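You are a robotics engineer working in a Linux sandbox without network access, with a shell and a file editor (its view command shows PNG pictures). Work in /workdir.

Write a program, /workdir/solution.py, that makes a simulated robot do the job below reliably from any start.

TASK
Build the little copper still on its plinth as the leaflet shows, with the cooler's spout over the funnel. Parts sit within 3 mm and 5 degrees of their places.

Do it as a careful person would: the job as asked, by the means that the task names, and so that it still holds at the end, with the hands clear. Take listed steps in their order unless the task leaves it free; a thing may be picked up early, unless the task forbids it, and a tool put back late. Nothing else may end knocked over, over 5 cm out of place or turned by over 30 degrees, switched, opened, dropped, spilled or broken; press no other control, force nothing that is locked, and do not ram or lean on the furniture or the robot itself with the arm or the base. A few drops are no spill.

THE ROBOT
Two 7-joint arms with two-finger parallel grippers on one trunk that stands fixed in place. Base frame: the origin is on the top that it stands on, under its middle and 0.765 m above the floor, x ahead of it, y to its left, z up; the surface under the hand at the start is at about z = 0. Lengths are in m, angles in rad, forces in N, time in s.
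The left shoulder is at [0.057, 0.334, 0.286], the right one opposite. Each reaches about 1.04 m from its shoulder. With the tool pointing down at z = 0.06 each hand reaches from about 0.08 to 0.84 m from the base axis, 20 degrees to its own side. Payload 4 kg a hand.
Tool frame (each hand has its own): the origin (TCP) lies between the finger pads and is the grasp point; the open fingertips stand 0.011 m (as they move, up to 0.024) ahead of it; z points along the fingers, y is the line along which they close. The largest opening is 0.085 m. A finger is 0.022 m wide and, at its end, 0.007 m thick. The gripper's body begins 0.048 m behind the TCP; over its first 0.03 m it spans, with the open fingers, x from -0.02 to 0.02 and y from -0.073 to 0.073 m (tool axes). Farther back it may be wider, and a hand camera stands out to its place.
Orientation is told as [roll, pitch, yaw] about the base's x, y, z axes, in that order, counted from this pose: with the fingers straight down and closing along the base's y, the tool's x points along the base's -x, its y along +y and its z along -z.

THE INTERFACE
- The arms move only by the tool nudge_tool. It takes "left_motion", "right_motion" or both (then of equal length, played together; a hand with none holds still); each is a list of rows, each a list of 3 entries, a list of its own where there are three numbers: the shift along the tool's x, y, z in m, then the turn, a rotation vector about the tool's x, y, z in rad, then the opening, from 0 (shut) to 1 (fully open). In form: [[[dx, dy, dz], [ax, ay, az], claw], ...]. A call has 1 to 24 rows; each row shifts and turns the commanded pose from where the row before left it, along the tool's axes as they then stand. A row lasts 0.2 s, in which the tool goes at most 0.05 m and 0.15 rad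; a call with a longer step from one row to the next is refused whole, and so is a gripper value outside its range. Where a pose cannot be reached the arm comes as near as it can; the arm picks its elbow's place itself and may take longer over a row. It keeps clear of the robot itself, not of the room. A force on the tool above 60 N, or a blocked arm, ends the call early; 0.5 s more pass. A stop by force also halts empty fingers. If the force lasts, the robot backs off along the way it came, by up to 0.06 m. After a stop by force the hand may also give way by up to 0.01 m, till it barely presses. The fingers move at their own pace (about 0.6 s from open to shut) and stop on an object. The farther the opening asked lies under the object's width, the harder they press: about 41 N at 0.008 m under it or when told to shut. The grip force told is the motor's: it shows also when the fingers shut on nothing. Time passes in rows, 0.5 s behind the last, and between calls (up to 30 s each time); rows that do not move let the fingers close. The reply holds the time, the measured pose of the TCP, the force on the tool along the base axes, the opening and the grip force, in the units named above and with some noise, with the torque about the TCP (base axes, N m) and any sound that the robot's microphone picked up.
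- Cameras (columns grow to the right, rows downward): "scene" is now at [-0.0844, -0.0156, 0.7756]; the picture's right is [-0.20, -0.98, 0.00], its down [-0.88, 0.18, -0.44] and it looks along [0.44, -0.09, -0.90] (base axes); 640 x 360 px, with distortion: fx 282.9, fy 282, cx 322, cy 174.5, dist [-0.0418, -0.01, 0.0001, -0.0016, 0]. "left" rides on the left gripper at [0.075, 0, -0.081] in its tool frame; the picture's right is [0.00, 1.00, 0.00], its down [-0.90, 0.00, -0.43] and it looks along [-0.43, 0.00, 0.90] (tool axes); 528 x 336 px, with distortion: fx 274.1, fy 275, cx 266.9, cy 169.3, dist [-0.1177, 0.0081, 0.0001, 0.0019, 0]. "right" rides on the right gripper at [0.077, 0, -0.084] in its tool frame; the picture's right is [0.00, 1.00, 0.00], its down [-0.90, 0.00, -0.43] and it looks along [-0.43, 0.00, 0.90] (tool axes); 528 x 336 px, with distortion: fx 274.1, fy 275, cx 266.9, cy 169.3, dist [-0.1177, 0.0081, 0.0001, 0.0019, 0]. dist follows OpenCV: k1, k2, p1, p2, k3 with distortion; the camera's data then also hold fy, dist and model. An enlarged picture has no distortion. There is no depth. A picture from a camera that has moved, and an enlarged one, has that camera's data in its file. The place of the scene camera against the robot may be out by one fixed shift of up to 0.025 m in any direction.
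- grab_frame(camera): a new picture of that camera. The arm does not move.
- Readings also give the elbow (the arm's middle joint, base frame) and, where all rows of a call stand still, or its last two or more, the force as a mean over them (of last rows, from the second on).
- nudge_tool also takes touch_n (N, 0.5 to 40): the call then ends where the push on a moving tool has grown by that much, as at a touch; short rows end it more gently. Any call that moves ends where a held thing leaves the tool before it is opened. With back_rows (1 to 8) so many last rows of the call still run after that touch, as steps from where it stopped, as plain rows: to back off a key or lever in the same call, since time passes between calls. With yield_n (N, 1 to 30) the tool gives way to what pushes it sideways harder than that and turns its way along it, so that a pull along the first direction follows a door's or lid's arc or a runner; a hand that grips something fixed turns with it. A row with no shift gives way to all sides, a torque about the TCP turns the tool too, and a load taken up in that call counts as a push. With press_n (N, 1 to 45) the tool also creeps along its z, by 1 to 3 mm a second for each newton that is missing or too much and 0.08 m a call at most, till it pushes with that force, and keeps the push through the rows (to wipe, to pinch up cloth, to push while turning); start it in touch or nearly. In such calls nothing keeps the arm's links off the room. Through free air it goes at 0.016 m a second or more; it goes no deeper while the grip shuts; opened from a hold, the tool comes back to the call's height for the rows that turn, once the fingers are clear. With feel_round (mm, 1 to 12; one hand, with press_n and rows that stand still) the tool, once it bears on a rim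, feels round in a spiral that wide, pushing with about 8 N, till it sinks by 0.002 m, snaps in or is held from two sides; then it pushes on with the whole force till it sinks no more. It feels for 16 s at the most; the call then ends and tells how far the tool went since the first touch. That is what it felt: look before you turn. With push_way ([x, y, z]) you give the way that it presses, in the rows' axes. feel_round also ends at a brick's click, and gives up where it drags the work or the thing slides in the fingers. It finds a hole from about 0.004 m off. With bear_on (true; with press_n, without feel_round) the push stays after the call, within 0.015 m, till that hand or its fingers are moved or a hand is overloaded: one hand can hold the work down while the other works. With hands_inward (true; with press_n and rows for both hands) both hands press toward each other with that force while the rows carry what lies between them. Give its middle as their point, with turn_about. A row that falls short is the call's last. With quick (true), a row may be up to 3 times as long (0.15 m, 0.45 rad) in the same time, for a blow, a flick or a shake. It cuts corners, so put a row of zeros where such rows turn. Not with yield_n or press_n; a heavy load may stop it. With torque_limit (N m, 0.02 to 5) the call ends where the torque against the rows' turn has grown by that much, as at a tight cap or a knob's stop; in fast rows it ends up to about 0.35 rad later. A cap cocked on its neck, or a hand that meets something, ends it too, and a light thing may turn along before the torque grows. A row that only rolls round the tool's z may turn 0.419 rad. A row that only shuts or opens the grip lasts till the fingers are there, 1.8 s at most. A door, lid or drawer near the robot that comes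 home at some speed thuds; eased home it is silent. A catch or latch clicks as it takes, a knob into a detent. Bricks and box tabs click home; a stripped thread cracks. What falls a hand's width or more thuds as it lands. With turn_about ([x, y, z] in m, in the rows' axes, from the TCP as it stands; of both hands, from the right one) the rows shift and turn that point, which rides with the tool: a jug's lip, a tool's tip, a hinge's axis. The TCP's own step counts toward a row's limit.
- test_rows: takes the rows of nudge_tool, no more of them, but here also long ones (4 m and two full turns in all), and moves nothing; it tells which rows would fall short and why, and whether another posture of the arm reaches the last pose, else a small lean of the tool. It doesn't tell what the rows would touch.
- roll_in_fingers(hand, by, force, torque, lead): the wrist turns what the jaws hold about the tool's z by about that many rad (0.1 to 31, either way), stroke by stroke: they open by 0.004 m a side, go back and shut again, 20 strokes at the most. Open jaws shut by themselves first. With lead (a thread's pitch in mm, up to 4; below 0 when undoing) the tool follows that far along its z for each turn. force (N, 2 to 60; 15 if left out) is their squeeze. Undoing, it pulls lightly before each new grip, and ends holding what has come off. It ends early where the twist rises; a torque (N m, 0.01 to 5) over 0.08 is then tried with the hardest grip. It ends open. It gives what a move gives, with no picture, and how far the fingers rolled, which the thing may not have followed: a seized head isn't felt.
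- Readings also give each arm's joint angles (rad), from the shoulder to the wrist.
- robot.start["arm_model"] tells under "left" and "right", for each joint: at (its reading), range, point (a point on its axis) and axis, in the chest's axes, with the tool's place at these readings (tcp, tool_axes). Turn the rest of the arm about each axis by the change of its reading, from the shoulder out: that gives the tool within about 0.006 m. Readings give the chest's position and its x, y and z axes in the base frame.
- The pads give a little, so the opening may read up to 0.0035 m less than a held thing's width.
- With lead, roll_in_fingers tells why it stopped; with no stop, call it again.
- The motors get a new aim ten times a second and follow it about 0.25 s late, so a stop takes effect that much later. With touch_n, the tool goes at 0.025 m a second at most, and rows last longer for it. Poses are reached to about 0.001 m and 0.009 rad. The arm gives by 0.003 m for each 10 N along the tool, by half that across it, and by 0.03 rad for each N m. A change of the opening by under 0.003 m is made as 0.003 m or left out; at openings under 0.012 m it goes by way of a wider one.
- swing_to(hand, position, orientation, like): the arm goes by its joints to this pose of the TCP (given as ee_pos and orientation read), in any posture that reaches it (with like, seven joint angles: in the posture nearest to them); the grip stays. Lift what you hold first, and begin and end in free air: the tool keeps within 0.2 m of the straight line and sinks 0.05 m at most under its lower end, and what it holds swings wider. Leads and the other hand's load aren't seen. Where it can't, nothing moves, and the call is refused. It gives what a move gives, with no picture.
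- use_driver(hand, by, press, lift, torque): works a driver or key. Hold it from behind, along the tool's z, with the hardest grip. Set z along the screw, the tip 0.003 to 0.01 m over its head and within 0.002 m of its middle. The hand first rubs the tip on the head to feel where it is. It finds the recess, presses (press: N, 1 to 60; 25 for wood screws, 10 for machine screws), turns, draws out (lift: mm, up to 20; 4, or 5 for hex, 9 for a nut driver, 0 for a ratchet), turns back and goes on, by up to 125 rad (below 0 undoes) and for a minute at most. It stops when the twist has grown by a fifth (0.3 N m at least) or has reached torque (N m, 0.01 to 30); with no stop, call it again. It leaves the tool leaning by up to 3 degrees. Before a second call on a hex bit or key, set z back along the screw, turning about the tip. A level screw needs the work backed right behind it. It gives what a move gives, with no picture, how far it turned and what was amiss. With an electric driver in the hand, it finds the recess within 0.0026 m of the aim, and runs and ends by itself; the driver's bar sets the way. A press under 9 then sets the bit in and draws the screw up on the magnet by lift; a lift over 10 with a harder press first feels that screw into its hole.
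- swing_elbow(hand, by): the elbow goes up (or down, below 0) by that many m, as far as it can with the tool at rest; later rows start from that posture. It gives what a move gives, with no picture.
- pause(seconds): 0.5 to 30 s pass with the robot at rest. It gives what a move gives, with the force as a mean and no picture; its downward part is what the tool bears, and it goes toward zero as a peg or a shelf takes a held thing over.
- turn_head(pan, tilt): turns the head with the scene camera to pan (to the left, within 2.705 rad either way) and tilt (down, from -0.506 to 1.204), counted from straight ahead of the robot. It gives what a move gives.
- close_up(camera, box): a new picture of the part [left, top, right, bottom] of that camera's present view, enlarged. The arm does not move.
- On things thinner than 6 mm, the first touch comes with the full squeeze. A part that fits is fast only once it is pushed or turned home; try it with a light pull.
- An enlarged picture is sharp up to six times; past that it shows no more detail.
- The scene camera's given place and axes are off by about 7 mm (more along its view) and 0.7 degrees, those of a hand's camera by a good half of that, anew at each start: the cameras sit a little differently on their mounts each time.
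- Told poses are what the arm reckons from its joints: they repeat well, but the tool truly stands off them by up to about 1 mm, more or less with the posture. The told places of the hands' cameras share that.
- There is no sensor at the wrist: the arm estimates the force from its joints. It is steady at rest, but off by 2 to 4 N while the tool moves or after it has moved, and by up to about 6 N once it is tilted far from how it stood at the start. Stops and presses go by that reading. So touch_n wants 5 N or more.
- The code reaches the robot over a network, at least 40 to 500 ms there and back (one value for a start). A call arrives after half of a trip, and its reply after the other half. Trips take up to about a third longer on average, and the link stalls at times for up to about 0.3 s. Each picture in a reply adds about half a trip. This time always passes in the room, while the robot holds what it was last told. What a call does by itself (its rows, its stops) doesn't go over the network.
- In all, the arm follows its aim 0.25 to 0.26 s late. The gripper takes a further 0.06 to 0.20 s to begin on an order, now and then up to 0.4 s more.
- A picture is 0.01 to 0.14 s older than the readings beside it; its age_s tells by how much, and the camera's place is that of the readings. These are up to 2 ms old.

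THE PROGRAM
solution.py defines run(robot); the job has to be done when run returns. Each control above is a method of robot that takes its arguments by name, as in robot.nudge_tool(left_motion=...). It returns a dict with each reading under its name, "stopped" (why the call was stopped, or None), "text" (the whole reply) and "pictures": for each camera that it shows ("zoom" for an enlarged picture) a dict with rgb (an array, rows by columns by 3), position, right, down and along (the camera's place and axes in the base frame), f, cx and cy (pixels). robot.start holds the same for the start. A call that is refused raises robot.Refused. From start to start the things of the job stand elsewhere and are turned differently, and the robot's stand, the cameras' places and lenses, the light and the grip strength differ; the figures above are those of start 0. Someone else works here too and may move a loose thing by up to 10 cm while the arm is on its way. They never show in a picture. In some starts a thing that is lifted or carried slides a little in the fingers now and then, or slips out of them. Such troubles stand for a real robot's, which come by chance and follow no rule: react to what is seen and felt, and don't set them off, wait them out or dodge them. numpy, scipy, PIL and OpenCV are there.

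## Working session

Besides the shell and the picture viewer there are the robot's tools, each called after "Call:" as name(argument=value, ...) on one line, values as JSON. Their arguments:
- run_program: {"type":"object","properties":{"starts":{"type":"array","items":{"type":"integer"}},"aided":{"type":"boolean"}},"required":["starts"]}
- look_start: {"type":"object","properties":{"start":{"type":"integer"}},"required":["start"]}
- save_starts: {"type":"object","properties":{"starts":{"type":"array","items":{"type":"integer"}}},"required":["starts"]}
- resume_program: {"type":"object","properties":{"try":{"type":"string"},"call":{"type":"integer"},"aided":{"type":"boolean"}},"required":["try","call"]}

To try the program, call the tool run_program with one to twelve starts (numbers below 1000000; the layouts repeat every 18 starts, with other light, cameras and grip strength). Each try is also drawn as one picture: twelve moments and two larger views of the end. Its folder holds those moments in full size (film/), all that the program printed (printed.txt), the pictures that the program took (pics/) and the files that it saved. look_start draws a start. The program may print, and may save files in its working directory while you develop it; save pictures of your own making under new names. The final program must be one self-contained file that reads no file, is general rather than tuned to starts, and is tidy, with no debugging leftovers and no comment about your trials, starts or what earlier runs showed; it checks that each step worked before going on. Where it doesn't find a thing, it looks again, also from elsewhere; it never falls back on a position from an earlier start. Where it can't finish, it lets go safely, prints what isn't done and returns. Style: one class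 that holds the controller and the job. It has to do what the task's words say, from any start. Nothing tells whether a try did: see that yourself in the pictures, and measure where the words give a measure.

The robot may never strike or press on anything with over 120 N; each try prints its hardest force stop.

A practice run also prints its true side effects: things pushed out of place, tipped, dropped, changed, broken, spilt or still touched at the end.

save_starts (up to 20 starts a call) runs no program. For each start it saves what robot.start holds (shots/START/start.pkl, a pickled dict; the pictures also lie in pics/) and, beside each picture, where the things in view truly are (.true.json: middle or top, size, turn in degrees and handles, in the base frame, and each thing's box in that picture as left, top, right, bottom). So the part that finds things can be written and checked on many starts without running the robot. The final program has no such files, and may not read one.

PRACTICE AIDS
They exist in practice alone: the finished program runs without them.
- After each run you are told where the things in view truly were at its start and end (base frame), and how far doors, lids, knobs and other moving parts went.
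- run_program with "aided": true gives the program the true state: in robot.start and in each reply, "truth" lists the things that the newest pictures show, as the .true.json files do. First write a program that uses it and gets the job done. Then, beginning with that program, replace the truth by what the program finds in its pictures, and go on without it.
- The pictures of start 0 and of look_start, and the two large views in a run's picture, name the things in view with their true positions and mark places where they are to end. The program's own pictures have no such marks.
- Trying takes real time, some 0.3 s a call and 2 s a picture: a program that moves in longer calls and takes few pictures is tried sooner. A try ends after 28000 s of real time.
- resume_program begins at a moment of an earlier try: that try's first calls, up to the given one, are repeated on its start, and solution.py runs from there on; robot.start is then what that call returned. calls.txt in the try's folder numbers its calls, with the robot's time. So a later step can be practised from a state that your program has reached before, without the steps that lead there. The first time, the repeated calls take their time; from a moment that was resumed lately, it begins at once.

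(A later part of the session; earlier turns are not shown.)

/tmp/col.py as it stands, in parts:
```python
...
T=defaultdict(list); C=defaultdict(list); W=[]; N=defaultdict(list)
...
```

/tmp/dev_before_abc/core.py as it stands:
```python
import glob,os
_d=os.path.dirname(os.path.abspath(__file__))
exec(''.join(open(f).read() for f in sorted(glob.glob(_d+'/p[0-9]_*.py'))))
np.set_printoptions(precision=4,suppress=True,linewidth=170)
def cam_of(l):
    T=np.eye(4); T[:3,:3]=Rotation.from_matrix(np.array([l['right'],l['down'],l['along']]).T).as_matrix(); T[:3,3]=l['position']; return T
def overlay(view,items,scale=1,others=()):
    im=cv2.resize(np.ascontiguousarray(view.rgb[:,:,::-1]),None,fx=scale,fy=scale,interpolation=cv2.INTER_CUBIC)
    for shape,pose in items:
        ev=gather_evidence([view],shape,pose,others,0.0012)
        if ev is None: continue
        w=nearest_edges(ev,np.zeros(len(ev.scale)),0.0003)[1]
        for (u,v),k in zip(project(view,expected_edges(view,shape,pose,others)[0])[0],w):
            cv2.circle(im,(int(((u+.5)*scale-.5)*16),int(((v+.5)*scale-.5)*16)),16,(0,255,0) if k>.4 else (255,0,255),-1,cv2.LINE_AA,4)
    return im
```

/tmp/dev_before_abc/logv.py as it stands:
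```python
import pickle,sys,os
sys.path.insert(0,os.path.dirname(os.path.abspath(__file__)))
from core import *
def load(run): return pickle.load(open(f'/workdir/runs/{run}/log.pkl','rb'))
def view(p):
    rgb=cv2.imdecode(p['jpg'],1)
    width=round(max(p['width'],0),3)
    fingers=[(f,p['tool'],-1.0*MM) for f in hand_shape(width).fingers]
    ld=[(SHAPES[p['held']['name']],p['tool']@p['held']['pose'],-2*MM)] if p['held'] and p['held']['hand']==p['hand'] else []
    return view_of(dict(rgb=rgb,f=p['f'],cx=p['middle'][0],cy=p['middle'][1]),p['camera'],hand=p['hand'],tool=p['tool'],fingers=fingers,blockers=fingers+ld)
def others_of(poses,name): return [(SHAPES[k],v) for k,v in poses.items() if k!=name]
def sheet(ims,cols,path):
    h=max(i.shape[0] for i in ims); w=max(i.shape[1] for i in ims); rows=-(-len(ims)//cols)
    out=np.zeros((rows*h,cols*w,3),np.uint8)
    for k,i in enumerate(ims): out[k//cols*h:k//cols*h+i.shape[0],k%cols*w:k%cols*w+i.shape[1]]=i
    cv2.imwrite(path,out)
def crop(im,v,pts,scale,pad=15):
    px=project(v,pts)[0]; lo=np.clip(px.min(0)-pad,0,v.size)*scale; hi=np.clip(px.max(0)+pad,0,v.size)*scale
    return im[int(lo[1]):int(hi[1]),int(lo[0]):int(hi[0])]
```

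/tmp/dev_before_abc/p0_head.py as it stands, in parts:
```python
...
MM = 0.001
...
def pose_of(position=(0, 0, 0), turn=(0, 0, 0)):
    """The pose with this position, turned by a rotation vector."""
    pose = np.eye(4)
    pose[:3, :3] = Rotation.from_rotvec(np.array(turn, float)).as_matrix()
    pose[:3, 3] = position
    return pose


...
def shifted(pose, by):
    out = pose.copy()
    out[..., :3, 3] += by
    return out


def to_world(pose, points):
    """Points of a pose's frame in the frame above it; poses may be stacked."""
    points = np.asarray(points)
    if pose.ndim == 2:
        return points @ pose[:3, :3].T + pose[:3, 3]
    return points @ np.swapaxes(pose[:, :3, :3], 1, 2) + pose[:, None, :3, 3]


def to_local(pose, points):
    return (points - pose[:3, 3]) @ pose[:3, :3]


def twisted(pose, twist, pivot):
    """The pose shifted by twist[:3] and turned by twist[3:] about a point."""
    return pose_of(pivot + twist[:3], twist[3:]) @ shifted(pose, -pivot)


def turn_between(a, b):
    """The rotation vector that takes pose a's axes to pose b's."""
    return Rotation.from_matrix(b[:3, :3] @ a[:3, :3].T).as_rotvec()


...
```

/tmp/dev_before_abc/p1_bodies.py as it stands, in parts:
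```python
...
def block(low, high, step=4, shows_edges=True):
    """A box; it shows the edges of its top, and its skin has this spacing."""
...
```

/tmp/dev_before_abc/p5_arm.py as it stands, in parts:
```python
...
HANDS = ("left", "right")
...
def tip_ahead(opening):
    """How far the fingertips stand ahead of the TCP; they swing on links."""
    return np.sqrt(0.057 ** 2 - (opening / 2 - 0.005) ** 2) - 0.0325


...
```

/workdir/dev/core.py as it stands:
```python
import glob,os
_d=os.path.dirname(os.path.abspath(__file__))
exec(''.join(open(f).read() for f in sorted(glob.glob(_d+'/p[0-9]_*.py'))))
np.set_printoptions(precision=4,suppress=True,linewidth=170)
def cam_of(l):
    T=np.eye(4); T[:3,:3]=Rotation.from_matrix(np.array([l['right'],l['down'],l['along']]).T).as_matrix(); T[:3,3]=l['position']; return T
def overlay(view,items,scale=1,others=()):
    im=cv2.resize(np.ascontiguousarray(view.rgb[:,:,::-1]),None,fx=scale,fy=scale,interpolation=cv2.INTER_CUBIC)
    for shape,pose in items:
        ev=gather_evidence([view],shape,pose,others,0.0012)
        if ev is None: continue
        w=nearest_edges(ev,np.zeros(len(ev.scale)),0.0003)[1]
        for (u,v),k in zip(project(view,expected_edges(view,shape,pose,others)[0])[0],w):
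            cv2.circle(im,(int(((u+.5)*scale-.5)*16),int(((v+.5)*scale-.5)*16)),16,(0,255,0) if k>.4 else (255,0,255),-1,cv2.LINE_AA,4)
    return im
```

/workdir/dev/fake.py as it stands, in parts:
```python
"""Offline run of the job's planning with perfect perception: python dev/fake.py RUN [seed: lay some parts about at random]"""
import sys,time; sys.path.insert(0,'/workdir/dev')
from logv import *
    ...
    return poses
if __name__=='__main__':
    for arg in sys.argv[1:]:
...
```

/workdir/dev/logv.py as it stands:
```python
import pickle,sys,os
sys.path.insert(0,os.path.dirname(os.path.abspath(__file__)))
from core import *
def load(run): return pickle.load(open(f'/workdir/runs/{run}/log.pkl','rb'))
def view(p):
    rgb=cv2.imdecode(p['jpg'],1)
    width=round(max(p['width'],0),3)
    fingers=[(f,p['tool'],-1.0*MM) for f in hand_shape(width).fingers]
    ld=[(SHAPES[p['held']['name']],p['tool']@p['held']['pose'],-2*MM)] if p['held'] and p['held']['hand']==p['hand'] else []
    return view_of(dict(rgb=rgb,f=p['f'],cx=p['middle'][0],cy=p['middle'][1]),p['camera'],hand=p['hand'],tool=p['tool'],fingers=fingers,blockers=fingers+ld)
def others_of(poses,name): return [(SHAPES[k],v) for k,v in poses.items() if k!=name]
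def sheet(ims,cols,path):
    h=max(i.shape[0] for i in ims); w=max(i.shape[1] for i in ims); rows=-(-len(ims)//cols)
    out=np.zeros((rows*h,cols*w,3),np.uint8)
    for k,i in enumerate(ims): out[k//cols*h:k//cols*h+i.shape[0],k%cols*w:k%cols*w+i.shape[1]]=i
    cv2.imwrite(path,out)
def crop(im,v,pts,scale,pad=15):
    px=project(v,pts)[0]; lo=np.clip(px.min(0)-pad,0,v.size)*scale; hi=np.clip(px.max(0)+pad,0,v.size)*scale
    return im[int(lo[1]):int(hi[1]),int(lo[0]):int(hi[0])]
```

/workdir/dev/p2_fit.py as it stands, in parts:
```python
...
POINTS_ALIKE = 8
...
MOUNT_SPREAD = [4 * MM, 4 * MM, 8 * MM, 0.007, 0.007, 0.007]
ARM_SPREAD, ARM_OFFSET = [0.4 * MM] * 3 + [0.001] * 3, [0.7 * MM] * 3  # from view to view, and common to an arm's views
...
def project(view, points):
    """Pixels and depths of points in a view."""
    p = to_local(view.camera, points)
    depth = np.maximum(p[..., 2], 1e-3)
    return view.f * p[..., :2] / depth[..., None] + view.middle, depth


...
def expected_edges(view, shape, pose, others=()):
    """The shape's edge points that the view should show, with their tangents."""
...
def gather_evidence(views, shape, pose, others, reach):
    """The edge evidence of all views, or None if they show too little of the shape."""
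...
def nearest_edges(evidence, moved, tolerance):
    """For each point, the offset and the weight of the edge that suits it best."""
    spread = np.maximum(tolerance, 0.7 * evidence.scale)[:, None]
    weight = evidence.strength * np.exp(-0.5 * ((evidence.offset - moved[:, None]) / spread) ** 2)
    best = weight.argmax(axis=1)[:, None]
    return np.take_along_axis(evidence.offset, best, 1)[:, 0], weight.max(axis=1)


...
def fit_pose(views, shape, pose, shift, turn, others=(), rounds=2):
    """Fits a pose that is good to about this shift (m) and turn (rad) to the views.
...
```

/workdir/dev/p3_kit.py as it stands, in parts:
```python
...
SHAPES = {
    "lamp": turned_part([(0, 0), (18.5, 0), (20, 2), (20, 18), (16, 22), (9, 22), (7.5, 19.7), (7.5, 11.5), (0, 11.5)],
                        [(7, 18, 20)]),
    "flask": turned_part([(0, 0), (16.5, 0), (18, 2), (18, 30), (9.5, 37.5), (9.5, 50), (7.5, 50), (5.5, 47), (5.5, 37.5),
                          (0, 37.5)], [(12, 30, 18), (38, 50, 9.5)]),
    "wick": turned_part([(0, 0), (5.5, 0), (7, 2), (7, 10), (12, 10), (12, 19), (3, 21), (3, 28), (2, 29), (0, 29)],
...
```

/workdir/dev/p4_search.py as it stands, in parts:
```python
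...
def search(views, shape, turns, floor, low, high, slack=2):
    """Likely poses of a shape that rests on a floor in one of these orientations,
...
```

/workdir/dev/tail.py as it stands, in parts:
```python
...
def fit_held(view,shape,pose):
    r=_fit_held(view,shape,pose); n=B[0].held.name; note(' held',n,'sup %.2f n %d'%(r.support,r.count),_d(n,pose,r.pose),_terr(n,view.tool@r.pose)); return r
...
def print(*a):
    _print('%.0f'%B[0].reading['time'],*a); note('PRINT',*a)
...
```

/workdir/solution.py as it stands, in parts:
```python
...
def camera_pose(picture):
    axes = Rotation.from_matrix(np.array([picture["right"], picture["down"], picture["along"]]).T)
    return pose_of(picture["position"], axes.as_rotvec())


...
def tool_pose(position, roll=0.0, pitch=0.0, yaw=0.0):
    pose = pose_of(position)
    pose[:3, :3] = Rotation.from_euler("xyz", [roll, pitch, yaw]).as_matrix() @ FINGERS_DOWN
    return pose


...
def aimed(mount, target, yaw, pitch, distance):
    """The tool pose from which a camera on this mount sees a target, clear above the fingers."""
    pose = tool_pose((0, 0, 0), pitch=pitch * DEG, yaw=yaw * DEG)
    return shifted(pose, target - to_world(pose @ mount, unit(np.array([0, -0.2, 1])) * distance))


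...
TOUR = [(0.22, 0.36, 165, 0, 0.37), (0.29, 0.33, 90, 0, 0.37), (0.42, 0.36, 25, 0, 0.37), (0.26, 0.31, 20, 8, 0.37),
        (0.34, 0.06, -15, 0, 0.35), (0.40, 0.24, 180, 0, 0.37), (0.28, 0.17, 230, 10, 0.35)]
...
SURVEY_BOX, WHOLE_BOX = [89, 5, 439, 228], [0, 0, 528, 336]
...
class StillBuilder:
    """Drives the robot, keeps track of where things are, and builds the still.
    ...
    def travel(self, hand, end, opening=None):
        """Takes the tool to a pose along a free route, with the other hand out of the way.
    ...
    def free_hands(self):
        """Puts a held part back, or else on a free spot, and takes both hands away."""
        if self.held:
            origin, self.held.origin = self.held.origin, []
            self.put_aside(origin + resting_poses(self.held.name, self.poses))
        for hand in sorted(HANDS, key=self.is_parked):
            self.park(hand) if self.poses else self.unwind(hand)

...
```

```bash
cd /workdir && cat > /tmp/lens.py <<'E'
import sys,re; sys.path.insert(0,'/workdir/dev')
from logv import *
def fit_pose2(views, shape, pose, shift, turn, others=(), rounds=2):
    fit=fit_pose(views,shape,pose,shift,turn,others,rounds)
    if not fit.count: return fit
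    v=views[0]; pts,tg=expected_edges(v,shape,fit.pose,others)
    ev=gather_evidence(views,shape,fit.pose,others,1.2*MM)
    if ev is None: fit.count=0; return fit
    off,w=nearest_edges(ev,np.zeros(len(pts)),0.2*MM)
    weighted=ev.lever.T*w/(POINTS_ALIKE*np.maximum(ev.scale,0.3*MM)**2)
    loc=to_local(v.camera,pts); n=ev.lever[:,:3]@v.camera[:3,:3]
    lens=np.c_[n[:,:2]*loc[:,2:],np.sum(n[:,:2]*loc[:,:2],axis=1)]
    fit.lens=fit.covariance@weighted@lens
    return fit
def calibrate2(views,shape,pose,LS,shared,minc=300):
    hands=['left','right']; corr={h:np.eye(4) for h in hands}; lens={h:np.zeros(3) for h in hands}
    N=6+12*2
    sig=np.r_[0.02,0.02,0.2*MM,0.001,0.001,0.1,(MOUNT_SPREAD+ARM_OFFSET+LS)*2]
    C=np.diag(sig**2)
    for k in range(3): C[15+k,27+k]=C[27+k,15+k]=shared*LS[k]**2
    prior=np.linalg.inv(C); done=np.zeros(N)
    for shift,turn,rounds in ((6*MM,0.02,3),(2*MM,0.01,1)):
        pivot,terms=to_world(pose,shape.centre),[]
        for v in views:
            fit=fit_pose2([v],shape,pose,shift,turn,getattr(v,'others',()),rounds=rounds)
            if fit.support>0.45 and fit.count>minc:
                axes,eye,first=v.camera[:3,:3],v.camera[:3,3],6+12*hands.index(v.hand)
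                slope=np.eye(6,N)
                slope[:,first:first+9]=-np.block([[axes,np.cross(axes.T,pivot-eye).T,np.eye(3)],[0*axes,axes,0*axes]])
                slope[:,first+9:first+12]=fit.lens
                gap=np.r_[to_world(fit.pose,shape.centre)-pivot,turn_between(pose,fit.pose)]
                terms.append((slope,gap,np.linalg.inv(fit.covariance+np.diag(np.square(ARM_SPREAD)))))
        trust=np.ones(len(terms))
        for _ in range(6):
            H=prior+sum(t*a.T@w@a for t,(a,b,w) in zip(trust,terms))
            step=np.linalg.solve(H,sum(t*a.T@w@b for t,(a,b,w) in zip(trust,terms))-prior@done)
            trust=[1/(1+(a@step-b)@w@(a@step-b)/12) for a,b,w in terms]
        pose,done=twisted(pose,step[:6],pivot),done+step
        for h,(*tw,offset,dl) in zip(hands,step[6:].reshape(-1,4,3)):
            corr[h]=corr[h]@pose_of(*tw); lens[h]=lens[h]+dl
            for v in views:
                if v.hand==h:
                    v.camera=shifted(v.camera@pose_of(*tw),offset); v.middle=v.middle+v.f*dl[:2]; v.f=v.f*(1+dl[2])
    return corr,lens,pose,sum(trust),len(terms),np.sqrt(np.diag(np.linalg.inv(H)))
def heldbias(L,corr,lens):
    out={'left':[],'right':[]}; last=None
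    for p in L['pics']:
        h=p['held']
        if not h: last=None; continue
        if h['name']==last or h['name'] in('pipe','coil') or p['hand']!=h['hand']: continue
        last=h['name']; v=view(p); hd=p['hand']
        v.camera=p['tool']@L['told'][hd]@corr[hd]; v.middle=v.middle+v.f*lens[hd][:2]; v.f=v.f*(1+lens[hd][2])
        f=fit_held(v,SHAPES[last],h['pose']); f=fit_held(v,SHAPES[last],f.pose); c=SHAPES[last].centre
        out[hd].append((to_world(f.pose,c)-to_world(h['planned'],c))[1]*1000)
    return [np.median(x) if x else np.nan for x in out.values()]
if __name__=='__main__':
  np.set_printoptions(precision=2)
  for run in sys.argv[1:]:
    L=load(run); P=[p for p in L['pics'] if not p['poses']]; pl=next(p for p in L['pics'] if p['poses'])['poses']['plinth']
    print(run,len(P))
    for LS,sh in (([1e-5]*3,0),([0.008,0.008,0.005],0),([0.008,0.008,0.005],0.98)):
        corr,lens,pose,tr,n,sd=calibrate2([view(p) for p in P],SHAPES['plinth'],pl,LS,sh)
        print('  ',LS[0],sh,'trust %.1f/%d'%(tr,n),pose[:2,3]*1000,'lens',lens['left']*1000,lens['right']*1000,'sd',sd[15:18]*1000,'T',corr['left'][:3,3]*1000,corr['right'][:3,3]*1000,'held y',np.array(heldbias(L,corr,lens)),flush=True)
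E
export OMP_NUM_THREADS=1 OPENBLAS_NUM_THREADS=1
(timeout 560 python /tmp/lens.py 024_start27 024_start26 024_start29 024_start30 > /tmp/l1.txt 2>&1 &) ; timeout 560 python /tmp/lens.py 023_start18 023_start21 023_start22 022_start14 > /tmp/l2.txt 2>&1; sleep 5; cat /tmp/l1.txt /tmp/l2.txt
```

```text
024_start27 20
   1e-05 0 trust 11.1/12 [276.19 -94.93] lens [ 0. -0. -0.] [-0. -0. -0.] sd [0.01 0.01 0.01] T [-0.86  1.55 -4.76] [-0.11 -0.84 -3.46] held y [1.26 1.05]
   0.008 0 trust 11.3/12 [276.17 -94.94] lens [ 3.36 -2.37 -1.4 ] [-0.37 -3.06 -4.43] sd [4.03 4.18 4.35] T [-0.37  1.24 -4.33] [-0.32 -1.21 -2.12] held y [1.5  0.94]
   0.008 0.98 trust 11.2/12 [276.16 -94.91] lens [ 1.43 -3.56 -4.75] [ 1.07 -3.58 -4.83] sd [2.67 3.01 3.24] T [-0.85  1.21 -3.46] [-0.11 -1.27 -2.02] held y [1.26 1.04]
024_start26 20
   1e-05 0 trust 12.4/13 [275.37  59.15] lens [ 0. -0. -0.] [-0. -0.  0.] sd [0.01 0.01 0.01] T [ 1.8   0.33 -4.19] [2.13 0.16 1.5 ] held y [-0.88 -0.66]
   0.008 0 trust 12.5/13 [275.36  59.15] lens [ 1.11 -0.97 -0.72] [-0.74 -1.1   0.25] sd [3.27 3.42 3.14] T [ 1.97  0.28 -3.93] [2.07 0.07 1.48] held y [-0.79 -0.7 ]
   0.008 0.98 trust 12.5/13 [275.36  59.16] lens [ 0.25 -1.09 -0.29] [ 0.07 -1.13 -0.24] sd [2.57 2.67 2.6 ] T [ 1.83  0.24 -4.03] [2.17 0.08 1.62] held y [-0.86 -0.64]
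024_start29 20
   1e-05 0 trust 12.3/13 [302.5    2.36] lens [ 0. -0. -0.] [-0.  0. -0.] sd [0.01 0.01 0.01] T [-4.03  4.65 -4.39] [-1.52 -1.1  -2.01] held y [0.83 0.16]
   0.008 0 trust 12.4/13 [302.48   2.33] lens [ 1.56 -1.47 -1.99] [-3.94  0.88 -1.1 ] sd [3.28 3.52 3.33] T [-3.79  4.52 -3.82] [-2.07 -0.92 -1.76] held y [ 0.95 -0.12]
   0.008 0.98 trust 12.4/13 [302.49   2.34] lens [-1.28  0.02 -1.58] [-1.76  0.21 -1.58] sd [2.57 2.73 2.73] T [-4.19  4.59 -3.98] [-1.78 -1.   -1.61] held y [0.76 0.03]
024_start30 20
   1e-05 0 trust 10.9/13 [267.84  14.51] lens [ 0. -0.  0.] [-0. -0.  0.] sd [0.01 0.01 0.01] T [-2.24 -0.7  -7.7 ] [-3.1  -1.75  8.46] held y [ 0.07 -0.81]
   0.008 0 trust 11.2/13 [267.82  14.54] lens [ 1.59 -0.01  4.09] [-1.99 -4.17  2.14] sd [3.44 3.56 3.27] T [-2.15 -0.61 -8.72] [-3.28 -2.11  8.13] held y [ 0.12 -0.94]
   0.008 0.98 trust 11.1/13 [267.85  14.52] lens [ 0.24 -1.81  4.65] [-0.02 -2.07  4.61] sd [2.6  2.75 2.8 ] T [-2.38 -0.82 -8.74] [-3.   -1.95  7.47] held y [ 0.   -0.76]
023_start18 20
   1e-05 0 trust 12.4/13 [284.2   19.37] lens [-0.  0. -0.] [-0. -0.  0.] sd [0.01 0.01 0.01] T [-1.04  1.27  2.42] [-3.04 -0.37  2.39] held y [0.62 0.96]
   0.008 0 trust 12.5/13 [284.19  19.37] lens [-1.06  1.04 -0.81] [-0.95 -2.43  1.83] sd [3.28 3.31 3.11] T [-1.12  1.33  2.55] [-3.09 -0.53  2.07] held y [0.57 0.92]
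   0.008 0.98 trust 12.4/13 [284.19  19.37] lens [-1.22 -0.41  0.23] [-1.26 -0.71  0.35] sd [2.5  2.64 2.64] T [-1.19  1.21  2.4 ] [-3.17 -0.39  2.34] held y [0.54 0.89]
023_start21 20
   1e-05 0 trust 13.1/14 [275.06 -45.81] lens [ 0. -0.  0.] [-0.  0. -0.] sd [0.01 0.01 0.01] T [-0.13  2.16  3.39] [-2.66 -1.15 -0.28] held y [0.56 1.16]
   0.008 0 trust 13.3/14 [275.05 -45.81] lens [2.72 0.28 2.91] [-2.76  0.73 -1.88] sd [3.47 3.51 3.43] T [0.25 2.19 2.63] [-3.19 -1.07  0.19] held y [0.81 0.86]
   0.008 0.98 trust 13.1/14 [275.07 -45.81] lens [-0.31  0.56  0.89] [-0.93  0.63  0.65] sd [2.39 2.63 2.65] T [-0.16  2.24  3.16] [-2.81 -1.07 -0.47] held y [0.57 1.08]
023_start22 20
   1e-05 0 trust 10.8/12 [ 278.97 -109.16] lens [ 0. -0.  0.] [-0. -0. -0.] sd [0.01 0.01 0.01] T [-0.04 -4.45  2.63] [-1.26  3.98 -7.18] held y [ 0.03 -0.02]
   0.008 0 trust 10.9/12 [ 278.95 -109.15] lens [ 2.36 -0.    0.71] [-1.27 -3.37 -3.82] sd [4.55 4.42 4.52] T [ 0.28 -4.44  2.48] [-1.56  3.56 -5.94] held y [ 0.2  -0.21]
   0.008 0.98 trust 10.9/12 [ 278.95 -109.15] lens [-0.12 -2.48 -3.21] [-0.37 -2.66 -3.31] sd [2.8  3.11 3.34] T [-0.16 -4.68  3.45] [-1.41  3.66 -6.14] held y [-0.02 -0.12]
022_start14 20
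   1e-05 0 trust 12.3/13 [280.35   9.91] lens [0. 0. 0.] [-0. -0. -0.] sd [0.01 0.01 0.01] T [-0.52 -0.   10.4 ] [-0.48  5.53 -7.36] held y [0.74 0.36]
   0.008 0 trust 12.3/13 [280.33   9.92] lens [ 1.46  1.2  -0.16] [-1.92 -0.77 -2.  ] sd [3.45 3.56 3.6 ] T [-0.34  0.16 10.37] [-0.71  5.49 -6.82] held y [0.84 0.26]
   0.008 0.98 trust 12.3/13 [280.34   9.91] lens [-0.1   0.38 -0.99] [-0.4   0.23 -1.05] sd [2.51 2.65 2.79] T [-0.51  0.06 10.61] [-0.54  5.54 -7.11] held y [0.75 0.33]
```

```bash
cd /workdir && cat > /tmp/lens2.py <<'E'
import sys; sys.path.insert(0,'/tmp')
from lens import *
np.set_printoptions(precision=2)
def nearviews(L):
    out=[]; pl=next(p for p in L['pics'] if p['poses'])['poses']['plinth']
    for p in L['pics']:
        if p['held'] and p['held']['name'] in('lamp','flask','stove','pedestal') and p['hand']==p['held']['hand'] and np.linalg.norm((p['tool']-pl)[:2,3])<0.13:
            v=view(p); v.camera=p['tool']@L['told'][p['hand']]; v.others=[(SHAPES[k],q) for k,q in p['poses'].items() if k in p['built']]; out.append(v)
    return out
for run in sys.argv[1:]:
    L=load(run); P=[p for p in L['pics'] if not p['poses']]; pl=next(p for p in L['pics'] if p['poses'])['poses']['plinth']
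    print(run,len(P))
    for p in P:
        v=view(p); v.camera=p['tool']@L['mount'][p['hand']]; f=fit_pose([v],SHAPES['plinth'],pl,2*MM,0.01,rounds=1)
        if f.count>300:
            c=SHAPES['plinth'].centre; print('    ',p['hand'][0],'d %.0f'%(np.linalg.norm(v.camera[:3,3]-pl[:3,3])*1000),'sup %.2f n %d'%(f.support,f.count),(to_world(f.pose,c)-to_world(pl,c))*1000,turn_between(pl,f.pose)*1000,'sd',np.sqrt(np.diag(f.covariance))*1000)
    nv=nearviews(L)
    corr,lens,pose,tr,n,sd=calibrate2([view(p) for p in P]+nv,SHAPES['plinth'],pl,[1e-5]*3,0,150)
    print('  near',len(nv),'trust %.1f/%d'%(tr,n),pose[:2,3]*1000,'T',corr['left'][:3,3]*1000,corr['right'][:3,3]*1000,'sd',sd[6:12]*1000,'held y',np.array(heldbias(L,corr,lens)),flush=True)
E
export OMP_NUM_THREADS=1 OPENBLAS_NUM_THREADS=1
(timeout 500 python /tmp/lens2.py 024_start27 024_start26 > /tmp/l1.txt 2>&1 &) ; timeout 500 python /tmp/lens2.py 023_start18 023_start21 > /tmp/l2.txt 2>&1; sleep 5; cat /tmp/l1.txt; grep -v '^     ' /tmp/l2.txt
```

```text
024_start27 20
     l d 406 sup 0.67 n 818 [ 0.2  -0.09 -0.11] [ 0.03  0.77 -0.51] sd [0.2  0.54 1.04 6.34 7.59 2.28]
     r d 449 sup 0.67 n 609 [-0.06 -0.43  0.23] [-1.18 -0.53  1.69] sd [0.51 0.65 1.24 9.05 8.61 5.3 ]
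     r d 443 sup 0.69 n 708 [-0.25 -0.19  0.1 ] [-0.16 -1.53  0.96] sd [0.49 0.49 1.18 9.21 8.97 5.14]
     r d 362 sup 0.63 n 966 [-0.08  0.36 -0.55] [-0.09 -0.34  0.4 ] sd [0.18 0.14 0.57 7.61 8.98 1.93]
     r d 461 sup 0.62 n 968 [-0.28 -0.05 -0.79] [ 0.95 -1.05  2.52] sd [0.53 0.34 0.8  6.36 7.61 3.98]
     r d 384 sup 0.65 n 1077 [-0.12  0.47 -0.2 ] [ 2.3  -0.55  0.86] sd [0.19 0.2  0.69 7.19 9.16 2.02]
     r d 263 sup 0.65 n 1063 [-0.17  0.4   0.03] [ 0.76  0.33 -0.12] sd [0.13 0.1  0.3  5.37 6.27 1.56]
     r d 292 sup 0.57 n 993 [-0.45  0.73 -0.33] [ 3.19 -0.17 -3.5 ] sd [0.16 0.29 0.63 5.61 6.46 1.93]
     r d 263 sup 0.61 n 1098 [-0.08  0.21 -0.02] [ 0.26  1.09 -0.03] sd [0.12 0.11 0.28 5.32 6.92 1.35]
     l d 265 sup 0.66 n 1076 [ 0.12 -0.14  0.11] [ 0.45  1.59 -0.47] sd [0.13 0.1  0.29 5.38 6.35 1.56]
     l d 292 sup 0.60 n 1045 [-0.05 -0.29 -0.45] [-1.66  0.52  0.97] sd [0.16 0.16 0.4  4.44 7.88 1.68]
     l d 265 sup 0.63 n 1086 [ 0.26 -0.31 -0.3 ] [-2.39 -0.5  -0.12] sd [0.12 0.11 0.31 5.44 6.37 1.36]
  near 7 trust 20.2/22 [276.26 -94.91] T [-1.15  1.39 -4.56] [-0.27 -0.34 -3.46] sd [0.35 0.46 0.6  1.42 1.1  1.04] held y [1.14 0.95]
024_start26 20
     l d 462 sup 0.59 n 366 [ 0.22 -0.04  0.01] [ 0.47 -0.4  -0.37] sd [0.7  0.84 1.51 9.48 9.6  9.52]
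     l d 364 sup 0.63 n 1098 [ 0.27  0.09 -0.52] [-1.16 -1.67  0.34] sd [0.15 0.15 0.55 7.54 8.26 1.81]
     l d 476 sup 0.58 n 889 [ 0.2   0.04 -0.23] [ 1.47  0.03 -0.94] sd [0.68 0.61 1.15 5.87 7.27 3.12]
     l d 395 sup 0.66 n 645 [ 0.08 -0.12  0.23] [-1.14 -0.79 -0.16] sd [0.23 0.41 1.05 8.1  9.07 2.85]
     r d 384 sup 0.64 n 1059 [-0.4   0.14 -0.44] [-0.71 -0.41  1.28] sd [0.17 0.29 0.7  6.08 8.33 1.81]
     r d 531 sup 0.55 n 461 [-0.14 -0.02 -0.08] [-0.85 -0.54  0.46] sd [1.02 0.99 1.41 9.04 8.35 6.98]
     r d 446 sup 0.67 n 494 [-0.22  0.04  0.01] [-0.29 -0.23 -0.93] sd [0.59 0.83 1.46 9.43 9.1  6.61]
     r d 258 sup 0.64 n 1061 [-0.2   0.11 -0.05] [-1.51  2.   -0.37] sd [0.14 0.1  0.29 5.47 6.1  1.58]
     r d 287 sup 0.59 n 995 [-0.1  -0.02 -0.09] [-0.89 -0.65 -0.95] sd [0.15 0.28 0.6  5.66 6.24 1.93]
     r d 259 sup 0.62 n 1090 [-0.22 -0.13 -0.08] [-1.71 -0.24  0.25] sd [0.12 0.1  0.27 5.45 6.5  1.34]
     l d 264 sup 0.62 n 1072 [0.46 0.12 0.13] [-0.66  0.63  0.2 ] sd [0.14 0.1  0.3  5.63 6.33 1.62]
     l d 292 sup 0.57 n 1044 [ 0.04 -0.09 -0.85] [-4.35  0.96  1.18] sd [0.15 0.18 0.42 4.94 7.54 1.68]
     l d 264 sup 0.61 n 1086 [ 0.29  0.04 -0.36] [-2.44 -0.39 -0.13] sd [0.12 0.11 0.32 5.55 6.21 1.37]
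  near 8 trust 18.8/21 [275.43  59.19] T [ 2.25 -0.21 -3.72] [2.16 0.01 1.65] sd [0.33 0.48 0.46 1.27 1.07 1.08] held y [-0.55 -0.64]
023_start18 20
  near 7 trust 18.5/20 [284.25  19.37] T [-1.33  1.41  2.82] [-3.21 -0.88  2.42] sd [0.33 0.46 0.44 1.31 1.03 1.  ] held y [0.4  0.85]
023_start21 20
  near 8 trust 19.2/21 [275.07 -45.77] T [-0.21  2.25  3.43] [-2.83 -1.22 -0.07] sd [0.31 0.39 0.31 1.4  1.   1.07] held y [0.53 1.03]
```

```bash
cd /workdir && cat > /tmp/fing.py <<'E'
import sys; sys.path.insert(0,'/workdir/dev')
from logv import *
ims=[]
for run in sys.argv[1:]:
    L=load(run); P=L['pics']
    for name in ('flask','basket'):
        k=next(i for i,p in enumerate(P) if p['held'] and p['held']['name']==name)
        for p in (P[k-1],P[k]):
            v=view(p); w=p['width']; tip=tip_ahead(w)
            im=cv2.resize(np.ascontiguousarray(v.rgb[:,:,::-1]),None,fx=1,fy=1)
            for y in (-w/2-0.007,-w/2,0,w/2,w/2+0.007):
                a,b=project(v,to_world(p['tool'],np.array([[0.011,y,tip],[0.011,y,tip-0.03]])))[0]
                cv2.line(im,tuple((a*16).astype(int).tolist()),tuple((b*16).astype(int).tolist()),(0,255,0) if y else (0,0,255),1,cv2.LINE_AA,4)
            cv2.putText(im,'%s %s %s w%.1f'%(run[4:],p['hand'],'held' if p['held'] else 'open',w*1000),(5,15),0,0.5,(0,255,255),1)
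            ims.append(im)
sheet(ims,4,'/tmp/fing.png'); print(ims[0].shape)
E
python /tmp/fing.py 024_start27 024_start26
```

```text
(335, 528, 3)
```

View /tmp/fing.png

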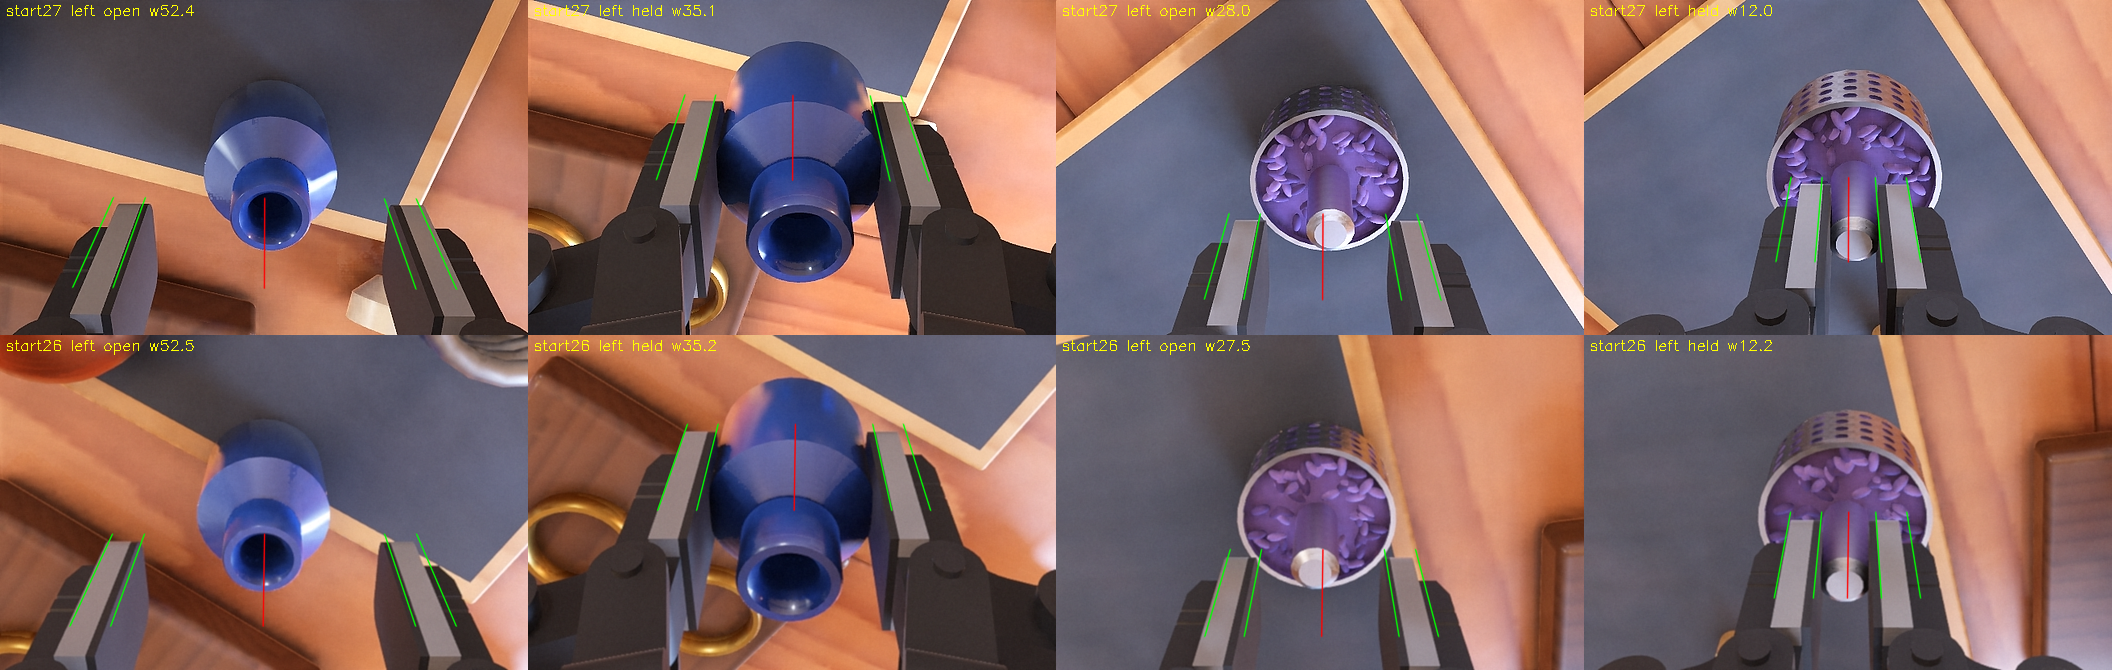

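```bash
cd /workdir && cat > /tmp/q18.py <<'E'
import sys,glob; sys.path.insert(0,'/workdir/dev')
from logv import *
np.set_printoptions(precision=2)
for r in sorted(glob.glob('/workdir/runs/02[34]_*'))+['/workdir/runs/022_start14','/workdir/runs/022_start0','/workdir/runs/021_start0']:
    L=load(r[14:]); print(r[14:],*[(L['told'][h][:3,3]*1000,turn_between(np.eye(4),L['told'][h])*1000) for h in HANDS])
E
python /tmp/q18.py; head -12 runs/024_start27/calls.txt | cut -c1-300; sed -n 1,12p runs/024_start27/log.txt | cut -c1-250
```

```text
023_start18 (array([ 76.53,   0.45, -84.25]), array([-347.99, -347.23, 1543.96])) (array([ 76.5 ,   0.67, -84.1 ]), array([-348.67, -347.13, 1542.79]))
023_start19 (array([ 76.73,  -0.3 , -84.15]), array([-348.74, -348.51, 1542.23])) (array([ 76.33,  -0.53, -84.25]), array([-348.64, -349.22, 1542.72]))
023_start20 (array([ 76.5 ,  -0.08, -84.2 ]), array([-346.79, -349.6 , 1543.77])) (array([ 76.2,   0.5, -84.1]), array([-348.06, -348.47, 1543.05]))
023_start21 (array([ 76.97,   0.6 , -83.85]), array([-348.18, -350.37, 1540.78])) (array([ 77.4,   1. , -83.7]), array([-347.72, -349.75, 1540.32]))
023_start22 (array([ 76.47,  -0.25, -84.25]), array([-349.04, -349.49, 1542.8 ])) (array([ 75.73,  -0.08, -84.25]), array([-348.13, -347.75, 1542.  ]))
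023_start23 (array([ 76.6,  -0.6, -84.3]), array([-346.97, -350.13, 1543.84])) (array([ 75.9,  -0.2, -83.3]), array([-347.53, -350.12, 1543.8 ]))
024_start24 (array([ 76.5,   0. , -84. ]), array([-349.38, -347.85, 1541.5 ])) (array([ 76.5,   0.6, -83.9]), array([-349.41, -347.62, 1543.12]))
024_start26 (array([ 76.8 ,  -0.75, -84.2 ]), array([-349.26, -349.71, 1542.76])) (array([ 75.97,  -0.4 , -83.95]), array([-350.08, -350.82, 1543.19]))
024_start27 (array([ 76.8,   0.8, -83.9]), array([-351.03, -348.75, 1542.48])) (array([ 77.23,   0.7 , -84.05]), array([-351.15, -348.96, 1542.61]))
024_start29 (array([ 77.2,   0.5, -84.2]), array([-349.14, -349.21, 1541.5 ])) (array([ 77.9,  -0.1, -83.8]), array([-349.8 , -349.15, 1542.59]))
024_start30 (array([ 77.14,  -0.37, -84.29]), array([-350.04, -349.14, 1541.69])) (array([ 76.47,  -0.52, -83.85]), array([-350.4 , -348.01, 1542.38]))
024_start41 (array([ 76.6,   0.1, -84.2]), array([-349.7 , -348.82, 1541.71])) (array([ 76.1 ,   0.55, -83.9 ]), array([-348.65, -348.85, 1542.11]))
022_start14 (array([ 77.4 ,   0.55, -83.8 ]), array([-347.47, -348.43, 1541.71])) (array([ 78.3,   0.4, -83.5]), array([-346.98, -348.34, 1541.5 ]))
022_start0 (array([ 75.84,  -0.1 , -80.85]), array([-345.89, -348.  , 1543.22])) (array([ 77.4 ,  -1.15, -84.  ]), array([-348.45, -348.56, 1542.96]))
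021_start0 (array([ 75.84,  -0.1 , -80.85]), array([-345.89, -348.  , 1543.22])) (array([ 77.4 ,  -1.15, -84.  ]), array([-348.45, -348.56, 1542.96]))
1 1.4 s nudge_tool
2 5.6 s swing_to
3 7.2 s nudge_tool
4 11.1 s swing_to
5 14.4 s nudge_tool
6 14.6 s close_up
7 18.6 s nudge_tool
8 18.7 s close_up
9 22.3 s nudge_tool
10 22.4 s close_up
11 24.8 s nudge_tool
12 24.9 s close_up
   1.4 c1   move l 1  ok z 379.6 err [-0.4 -0.3 -0.4] [0. 0. 0.] F [-0.1  0.5 -0.5] w 85.3/0 q [0.3, 0.6, -0.5, 0.9, 0.3, 1.7, 2.5]
   7.2 c3   move r 1  ok z 380.8 err [-0.8 -0.1  0.8] [ 0. -1.  0.] F [1.2 0.2 0. ] w 85.3/0 q [-0.5, 0.5, -1.1, 1.2, 0.4, 1.7, 2.7]
  14.4 c5   move l 13  ok z 295.7 err [-0.55 -0.69  0.99] [-0.62  5.35 -5.79] F [-0.5  1.5 -0.7] w 85.3/0 q [-0.8, -0.3, -0.4, 2.1, -0.1, 1.3, 0.7]
  14.4 c6   look l #0 f 370
  18.6 c7   move l 16  ok z 295.1 err [-0.13 -0.6   0.39] [-2.01  4.    3.2 ] F [-1.2  0.9 -0.3] w 85.3/0 q [-0.4, -0.2, -0.4, 2.0, -0.1, 1.3, 1.6]
  18.6 c8   look l #1 f 370
  22.3 c9   move l 14  ok z 294.7 err [ 0.69 -0.25 -0.01] [ 0.97  2.66 -3.33] F [-1.8 -0.3 -0.6] w 85.3/0 q [-0.4, 0.1, -0.3, 1.8, 0.0, 1.3, 2.7]
  22.3 c10   look l #2 f 370
  24.8 c11   move l 8  ok z 294.1 err [-0.98 -0.48  0.07] [ 3.1  -2.73 -0.34] F [1.9 1.3 1. ] w 85.3/0 q [-0.4, -0.1, -0.3, 2.0, -0.1, 1.4, 2.9]
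  24.8 c12   look l #3 f 370
  28.1 c13   move l 12  ok z 275.5 err [-0.31  0.13  0.17] [-4.38 -0.89 -1.2 ] F [ 0.6  1.2 -0.4] w 85.3/0 q [0.2, 0.3, -0.8, 1.7, 0.2, 1.2, 2.4]
  28.1 c14   look l #4 f 370
```

```bash
cd /workdir && cat dev/p[0-9]_*.py > solution.py && cat >> solution.py <<'E'


def run(robot):
    np.set_printoptions(precision=2, suppress=True, linewidth=200)
    b = StillBuilder(robot)
    def show(tag, reply, hand, pic):
        T = tool_pose(reply[hand + "_ee_pos"], *reply[hand + "_orientation"])
        M = np.linalg.inv(T) @ camera_pose(pic)
        print(tag, hand, M[:3, 3] * 1000, turn_between(np.eye(4), M) * 1000, "ee", T[:3, 3] * 1000, "cam", np.array(pic["position"]) * 1000)
    for hand in HANDS:
        show("start", robot.start, hand, robot.start["pictures"][hand])
    for hand in HANDS:
        for k in range(2):
            r = robot.close_up(camera=hand, box=SURVEY_BOX)
            print([key for key in r]) if k == 0 and hand == "left" else None
            show("still", r if hand + "_ee_pos" in r else robot.start, hand, r["pictures"]["zoom"])
    b.free_hands()
    for x, y, yaw, *stop in TOUR[:5]:
        b.travel("left", aimed(b.mount["left"], (x, y, 0.02), yaw, *stop))
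        for k in range(2):
            r = robot.close_up(camera="left", box=SURVEY_BOX)
            show("yaw%d move" % yaw, b.reading, "left", r["pictures"]["zoom"])
            if "left_ee_pos" in r:
                show("yaw%d own " % yaw, r, "left", r["pictures"]["zoom"])
        r = robot.grab_frame(camera="left")
        show("yaw%d grab" % yaw, r if "left_ee_pos" in r else b.reading, "left", r["pictures"]["left"])
        print("aim", b.aim["left"][:3, 3] * 1000)
E
echo ok
```

```text
ok
```

Call:
run_program(starts=[27])

```text
start 27: the program ran to its end; ended at 32 s after 28 calls; force stops 0; side effects: none; picture: runs/025_start27/film.png
truly, at the start (base frame, m): copper still plinth middle [0.275, -0.096, 0.015], turned -91.0 degrees; spirit lamp middle [0.378, 0.232, 0.019], turned -27.0 degrees; wick holder middle [0.215, 0.177, 0.023], turned -84.0 degrees; still stove middle [0.182, 0.246, 0.035], turned -79.0 degrees; still boiler middle [0.471, 0.289, 0.042], turned -168.0 degrees; still seal ring middle [0.293, 0.271, 0.013], turned -102.0 degrees; still column middle [0.349, 0.094, 0.031], turned -67.0 degrees; lavender basket middle [0.415, 0.134, 0.034], turned -84.0 degrees; still head middle [0.331, -0.304, 0.038], turned -91.0 degrees; lavender water flask middle [0.218, -0.295, 0.033], turned 72.0 degrees; tiny enamel funnel middle [0.157, -0.249, 0.011], turned -58.0 degrees; little cooler tub middle [0.296, -0.466, 0.042], turned 0.0 degrees; cooling coil middle [0.271, -0.372, 0.045], turned -91.0 degrees; swan neck pipe middle [0.414, -0.379, 0.051], turned -91.0 degrees; still thermometer middle [0.289, 0.186, 0.02], turned -84.0 degrees; little copper still leaflet middle [0.59, -0.064, 0.133], turned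 -83.0 degrees
truly, at the end (base frame, m): copper still plinth middle [0.275, -0.096, 0.015], turned -91.0 degrees; spirit lamp middle [0.378, 0.232, 0.019], turned -27.0 degrees; wick holder middle [0.215, 0.177, 0.023], turned -84.0 degrees; still stove middle [0.182, 0.246, 0.035], turned -79.0 degrees; still boiler middle [0.471, 0.289, 0.042], turned -168.0 degrees; still seal ring middle [0.293, 0.271, 0.013], turned -102.0 degrees; still column middle [0.349, 0.094, 0.031], turned -67.0 degrees; lavender basket middle [0.415, 0.134, 0.034], turned -84.0 degrees; still head middle [0.331, -0.304, 0.038], turned -91.0 degrees; lavender water flask middle [0.218, -0.295, 0.033], turned 72.0 degrees; tiny enamel funnel middle [0.157, -0.249, 0.011], turned -58.0 degrees; cooler pedestal middle [0.116, -0.46, 0.023], turned 27.0 degrees; little cooler tub middle [0.296, -0.466, 0.042], turned 0.0 degrees; cooling coil middle [0.271, -0.372, 0.045], turned -91.0 degrees; swan neck pipe middle [0.414, -0.379, 0.051], turned -91.0 degrees; still thermometer middle [0.289, 0.186, 0.02], turned -84.0 degrees
 ee [535.9  91.1 302.9] cam [459.1  91.9 386.8]
start right [ 77.23   0.7  -84.05] [-351.15 -348.96 1542.61] ee [ 500.7 -285.3  280.7] cam [ 423.3 -284.6  364.6]
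['stopped', 'text', '1.35 times; it has an f, cx and cy of its own', 'pictures']
still left [ 76.8   0.9 -83.9] [-351.1  -348.51 1542.91] ee [535.9  91.1 302.9] cam [459.1  92.  386.8]
still left [ 76.7   0.9 -83.9] [-350.98 -348.62 1542.7 ] ee [535.9  91.1 302.9] cam [459.2  92.  386.8]
still right [ 77.23   0.7  -84.15] [-351.16 -349.15 1542.55] ee [ 500.7 -285.3  280.7] cam [ 423.3 -284.6  364.7]
still right [ 77.23   0.7  -84.15] [-351.17 -349.14 1542.59] ee [ 500.7 -285.3  280.7] cam [ 423.3 -284.6  364.7]
yaw165 move left [ 76.32  -0.54 -84.51] [-346.39 -348.96 1543.13] ee [233.5 357.2 295.1] cam [307.8 338.3 379.3]
yaw165 move left [ 76.39  -0.66 -84.51] [-346.45 -348.93 1543.25] ee [233.5 357.2 295.1] cam [307.9 338.4 379.3]
yaw165 grab left [ 76.39  -0.66 -84.51] [-346.57 -348.96 1543.34] ee [233.5 357.2 295.1] cam [307.9 338.4 379.3]
aim [233.76 357.35 294.94]
yaw90 move left [ 76.37  -0.05 -84.15] [-348.99 -352.24 1541.5 ] ee [291.5 315.6 294.9] cam [291.9 239.4 379.2]
yaw90 move left [ 76.37  -0.05 -84.15] [-349.   -352.42 1541.34] ee [291.5 315.6 294.9] cam [291.9 239.4 379.2]
yaw90 grab left [ 76.37  -0.05 -84.15] [-348.92 -352.5  1541.34] ee [291.5 315.6 294.9] cam [291.9 239.4 379.2]
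aim [291.43 315.64 294.82]
yaw25 move left [ 76.62   0.46 -84.25] [-350.9  -349.1  1542.32] ee [407.4 352.5 295. ] cam [337.5 320.7 379.1]
yaw25 move left [ 76.67   0.37 -84.25] [-350.96 -349.28 1542.18] ee [407.4 352.5 295. ] cam [337.5 320.6 379.1]
yaw25 grab left [ 76.76   0.42 -84.25] [-351.09 -349.35 1541.98] ee [407.4 352.5 295. ] cam [337.4 320.6 379.1]
aim [407.48 352.6  294.88]
yaw20 move left [ 76.43   0.26 -84.19] [-351.35 -348.81 1542.59] ee [282.7 316.8 294.3] cam [222.4 295.  388.2]
yaw20 move left [ 76.33   0.23 -84.2 ] [-351.35 -348.81 1542.59] ee [282.7 316.8 294.3] cam [222.5 295.  388.2]
yaw20 grab left [ 76.33   0.23 -84.2 ] [-351.32 -348.77 1542.54] ee [282.7 316.8 294.3] cam [222.5 295.  388.2]
aim [282.85 316.87 294.19]
yaw-15 move left [ 77.05   0.74 -84.31] [-349.72 -348.28 1541.63] ee [330.2  60.5 276. ] cam [255.6  81.1 360. ]
yaw-15 move left [ 77.08   0.84 -84.31] [-349.87 -348.28 1541.57] ee [330.2  60.5 276. ] cam [255.6  81.2 360. ]
yaw-15 grab left [ 77.08   0.84 -84.31] [-349.98 -348.27 1541.63] ee [330.2  60.5 276. ] cam [255.6  81.2 360. ]
aim [330.36  60.77 275.73]
```

```bash
cd /workdir && cat > /tmp/q19.py <<'E'
import sys,re,glob; sys.path.insert(0,'/workdir/dev')
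from logv import *
np.set_printoptions(precision=2)
for r in ['022_start0','022_start14','024_start27','023_start23']:
    L=load(r); z={}; out={'l':[],'r':[]}
    for l in open(f'/workdir/runs/{r}/log.txt'):
        m=re.search(r' move (\w) .* z (\S+) err',l)
        if m: z[m[1]]=float(m[2])
        m=re.search(r' look (\w) #(\d+)',l)
        if m and m[1] in z: out[m[1]].append(L['pics'][int(m[2])]['tool'][2,3]*1000-z[m[1]])
    print(r,{h:(np.percentile(v,[0,10,50,90,100])) for h,v in out.items()})
E
python /tmp/q19.py; grep -n 'told_mount\|\.mount\|\.lens' dev/p[0-9]_*.py dev/tail.py dev/fake.py | cut -c1-170
```

```text
022_start0 {'l': array([-0.58, -0.34,  0.03,  0.51,  0.94]), 'r': array([-0.56, -0.26,  0.07,  0.5 ,  1.16])}
022_start14 {'l': array([-1.27,  0.01,  0.35,  0.8 ,  1.24]), 'r': array([-1.62,  0.02,  0.45,  0.94,  2.02])}
024_start27 {'l': array([-0.55, -0.22,  0.14,  0.41,  0.67]), 'r': array([-0.85, -0.51, -0.23,  0.04,  0.38])}
023_start23 {'l': array([-0.34, -0.23, -0.15,  0.07,  0.18]), 'r': array([-0.55, -0.15,  0.22,  0.58,  1.03])}
dev/p7_job.py:24:        self.robot, self.reading, self.lens = robot, robot.start, robot.start["pictures"]
dev/p7_job.py:27:        self.told_mount = {hand: np.linalg.inv(self.aim[hand]) @ camera_pose(self.lens[hand]) for hand in HANDS}
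dev/p7_job.py:28:        self.mount = dict(self.told_mount)
dev/p7_job.py:121:            box = zoom_box(self.lens[hand], self.tool(hand) @ self.mount[hand], points)
dev/p7_job.py:123:        tool = camera_pose(picture) @ np.linalg.inv(self.told_mount[hand])
dev/p7_job.py:127:        return view_of(picture, tool @ self.mount[hand], hand=hand, tool=tool, fingers=fingers, blockers=fingers + load)
dev/p7_job.py:132:        poses = np.array([aimed(self.mount[hand], target, SIDE[hand] * (yaw + turn), pitch, distance + more)
dev/p7_job.py:140:        plans = {hand: plan_look(hand, self.mount[hand], target, direction, distance, obstacles_among(self.poses)) for hand in HANDS}
dev/p7_job.py:199:        self.mount = {hand: self.mount[hand] @ corrections[hand] for hand in HANDS}
dev/p7_job.py:394:        toward = unit((place @ self.mount[hand] - place)[:3, 3] * [1, 1, 0])
dev/tail.py:89:    open('log.txt','w').write('\n'.join(LOG)+'\n'); pickle.dump(dict(pics=PICS,mount=b.mount,told=b.told_mount,poses=b.poses),open('log.pkl','wb'))
dev/fake.py:10:        self.mount=self.told_mount=L['mount']; self.poses=poses; self.built=[]; self.held=None
```

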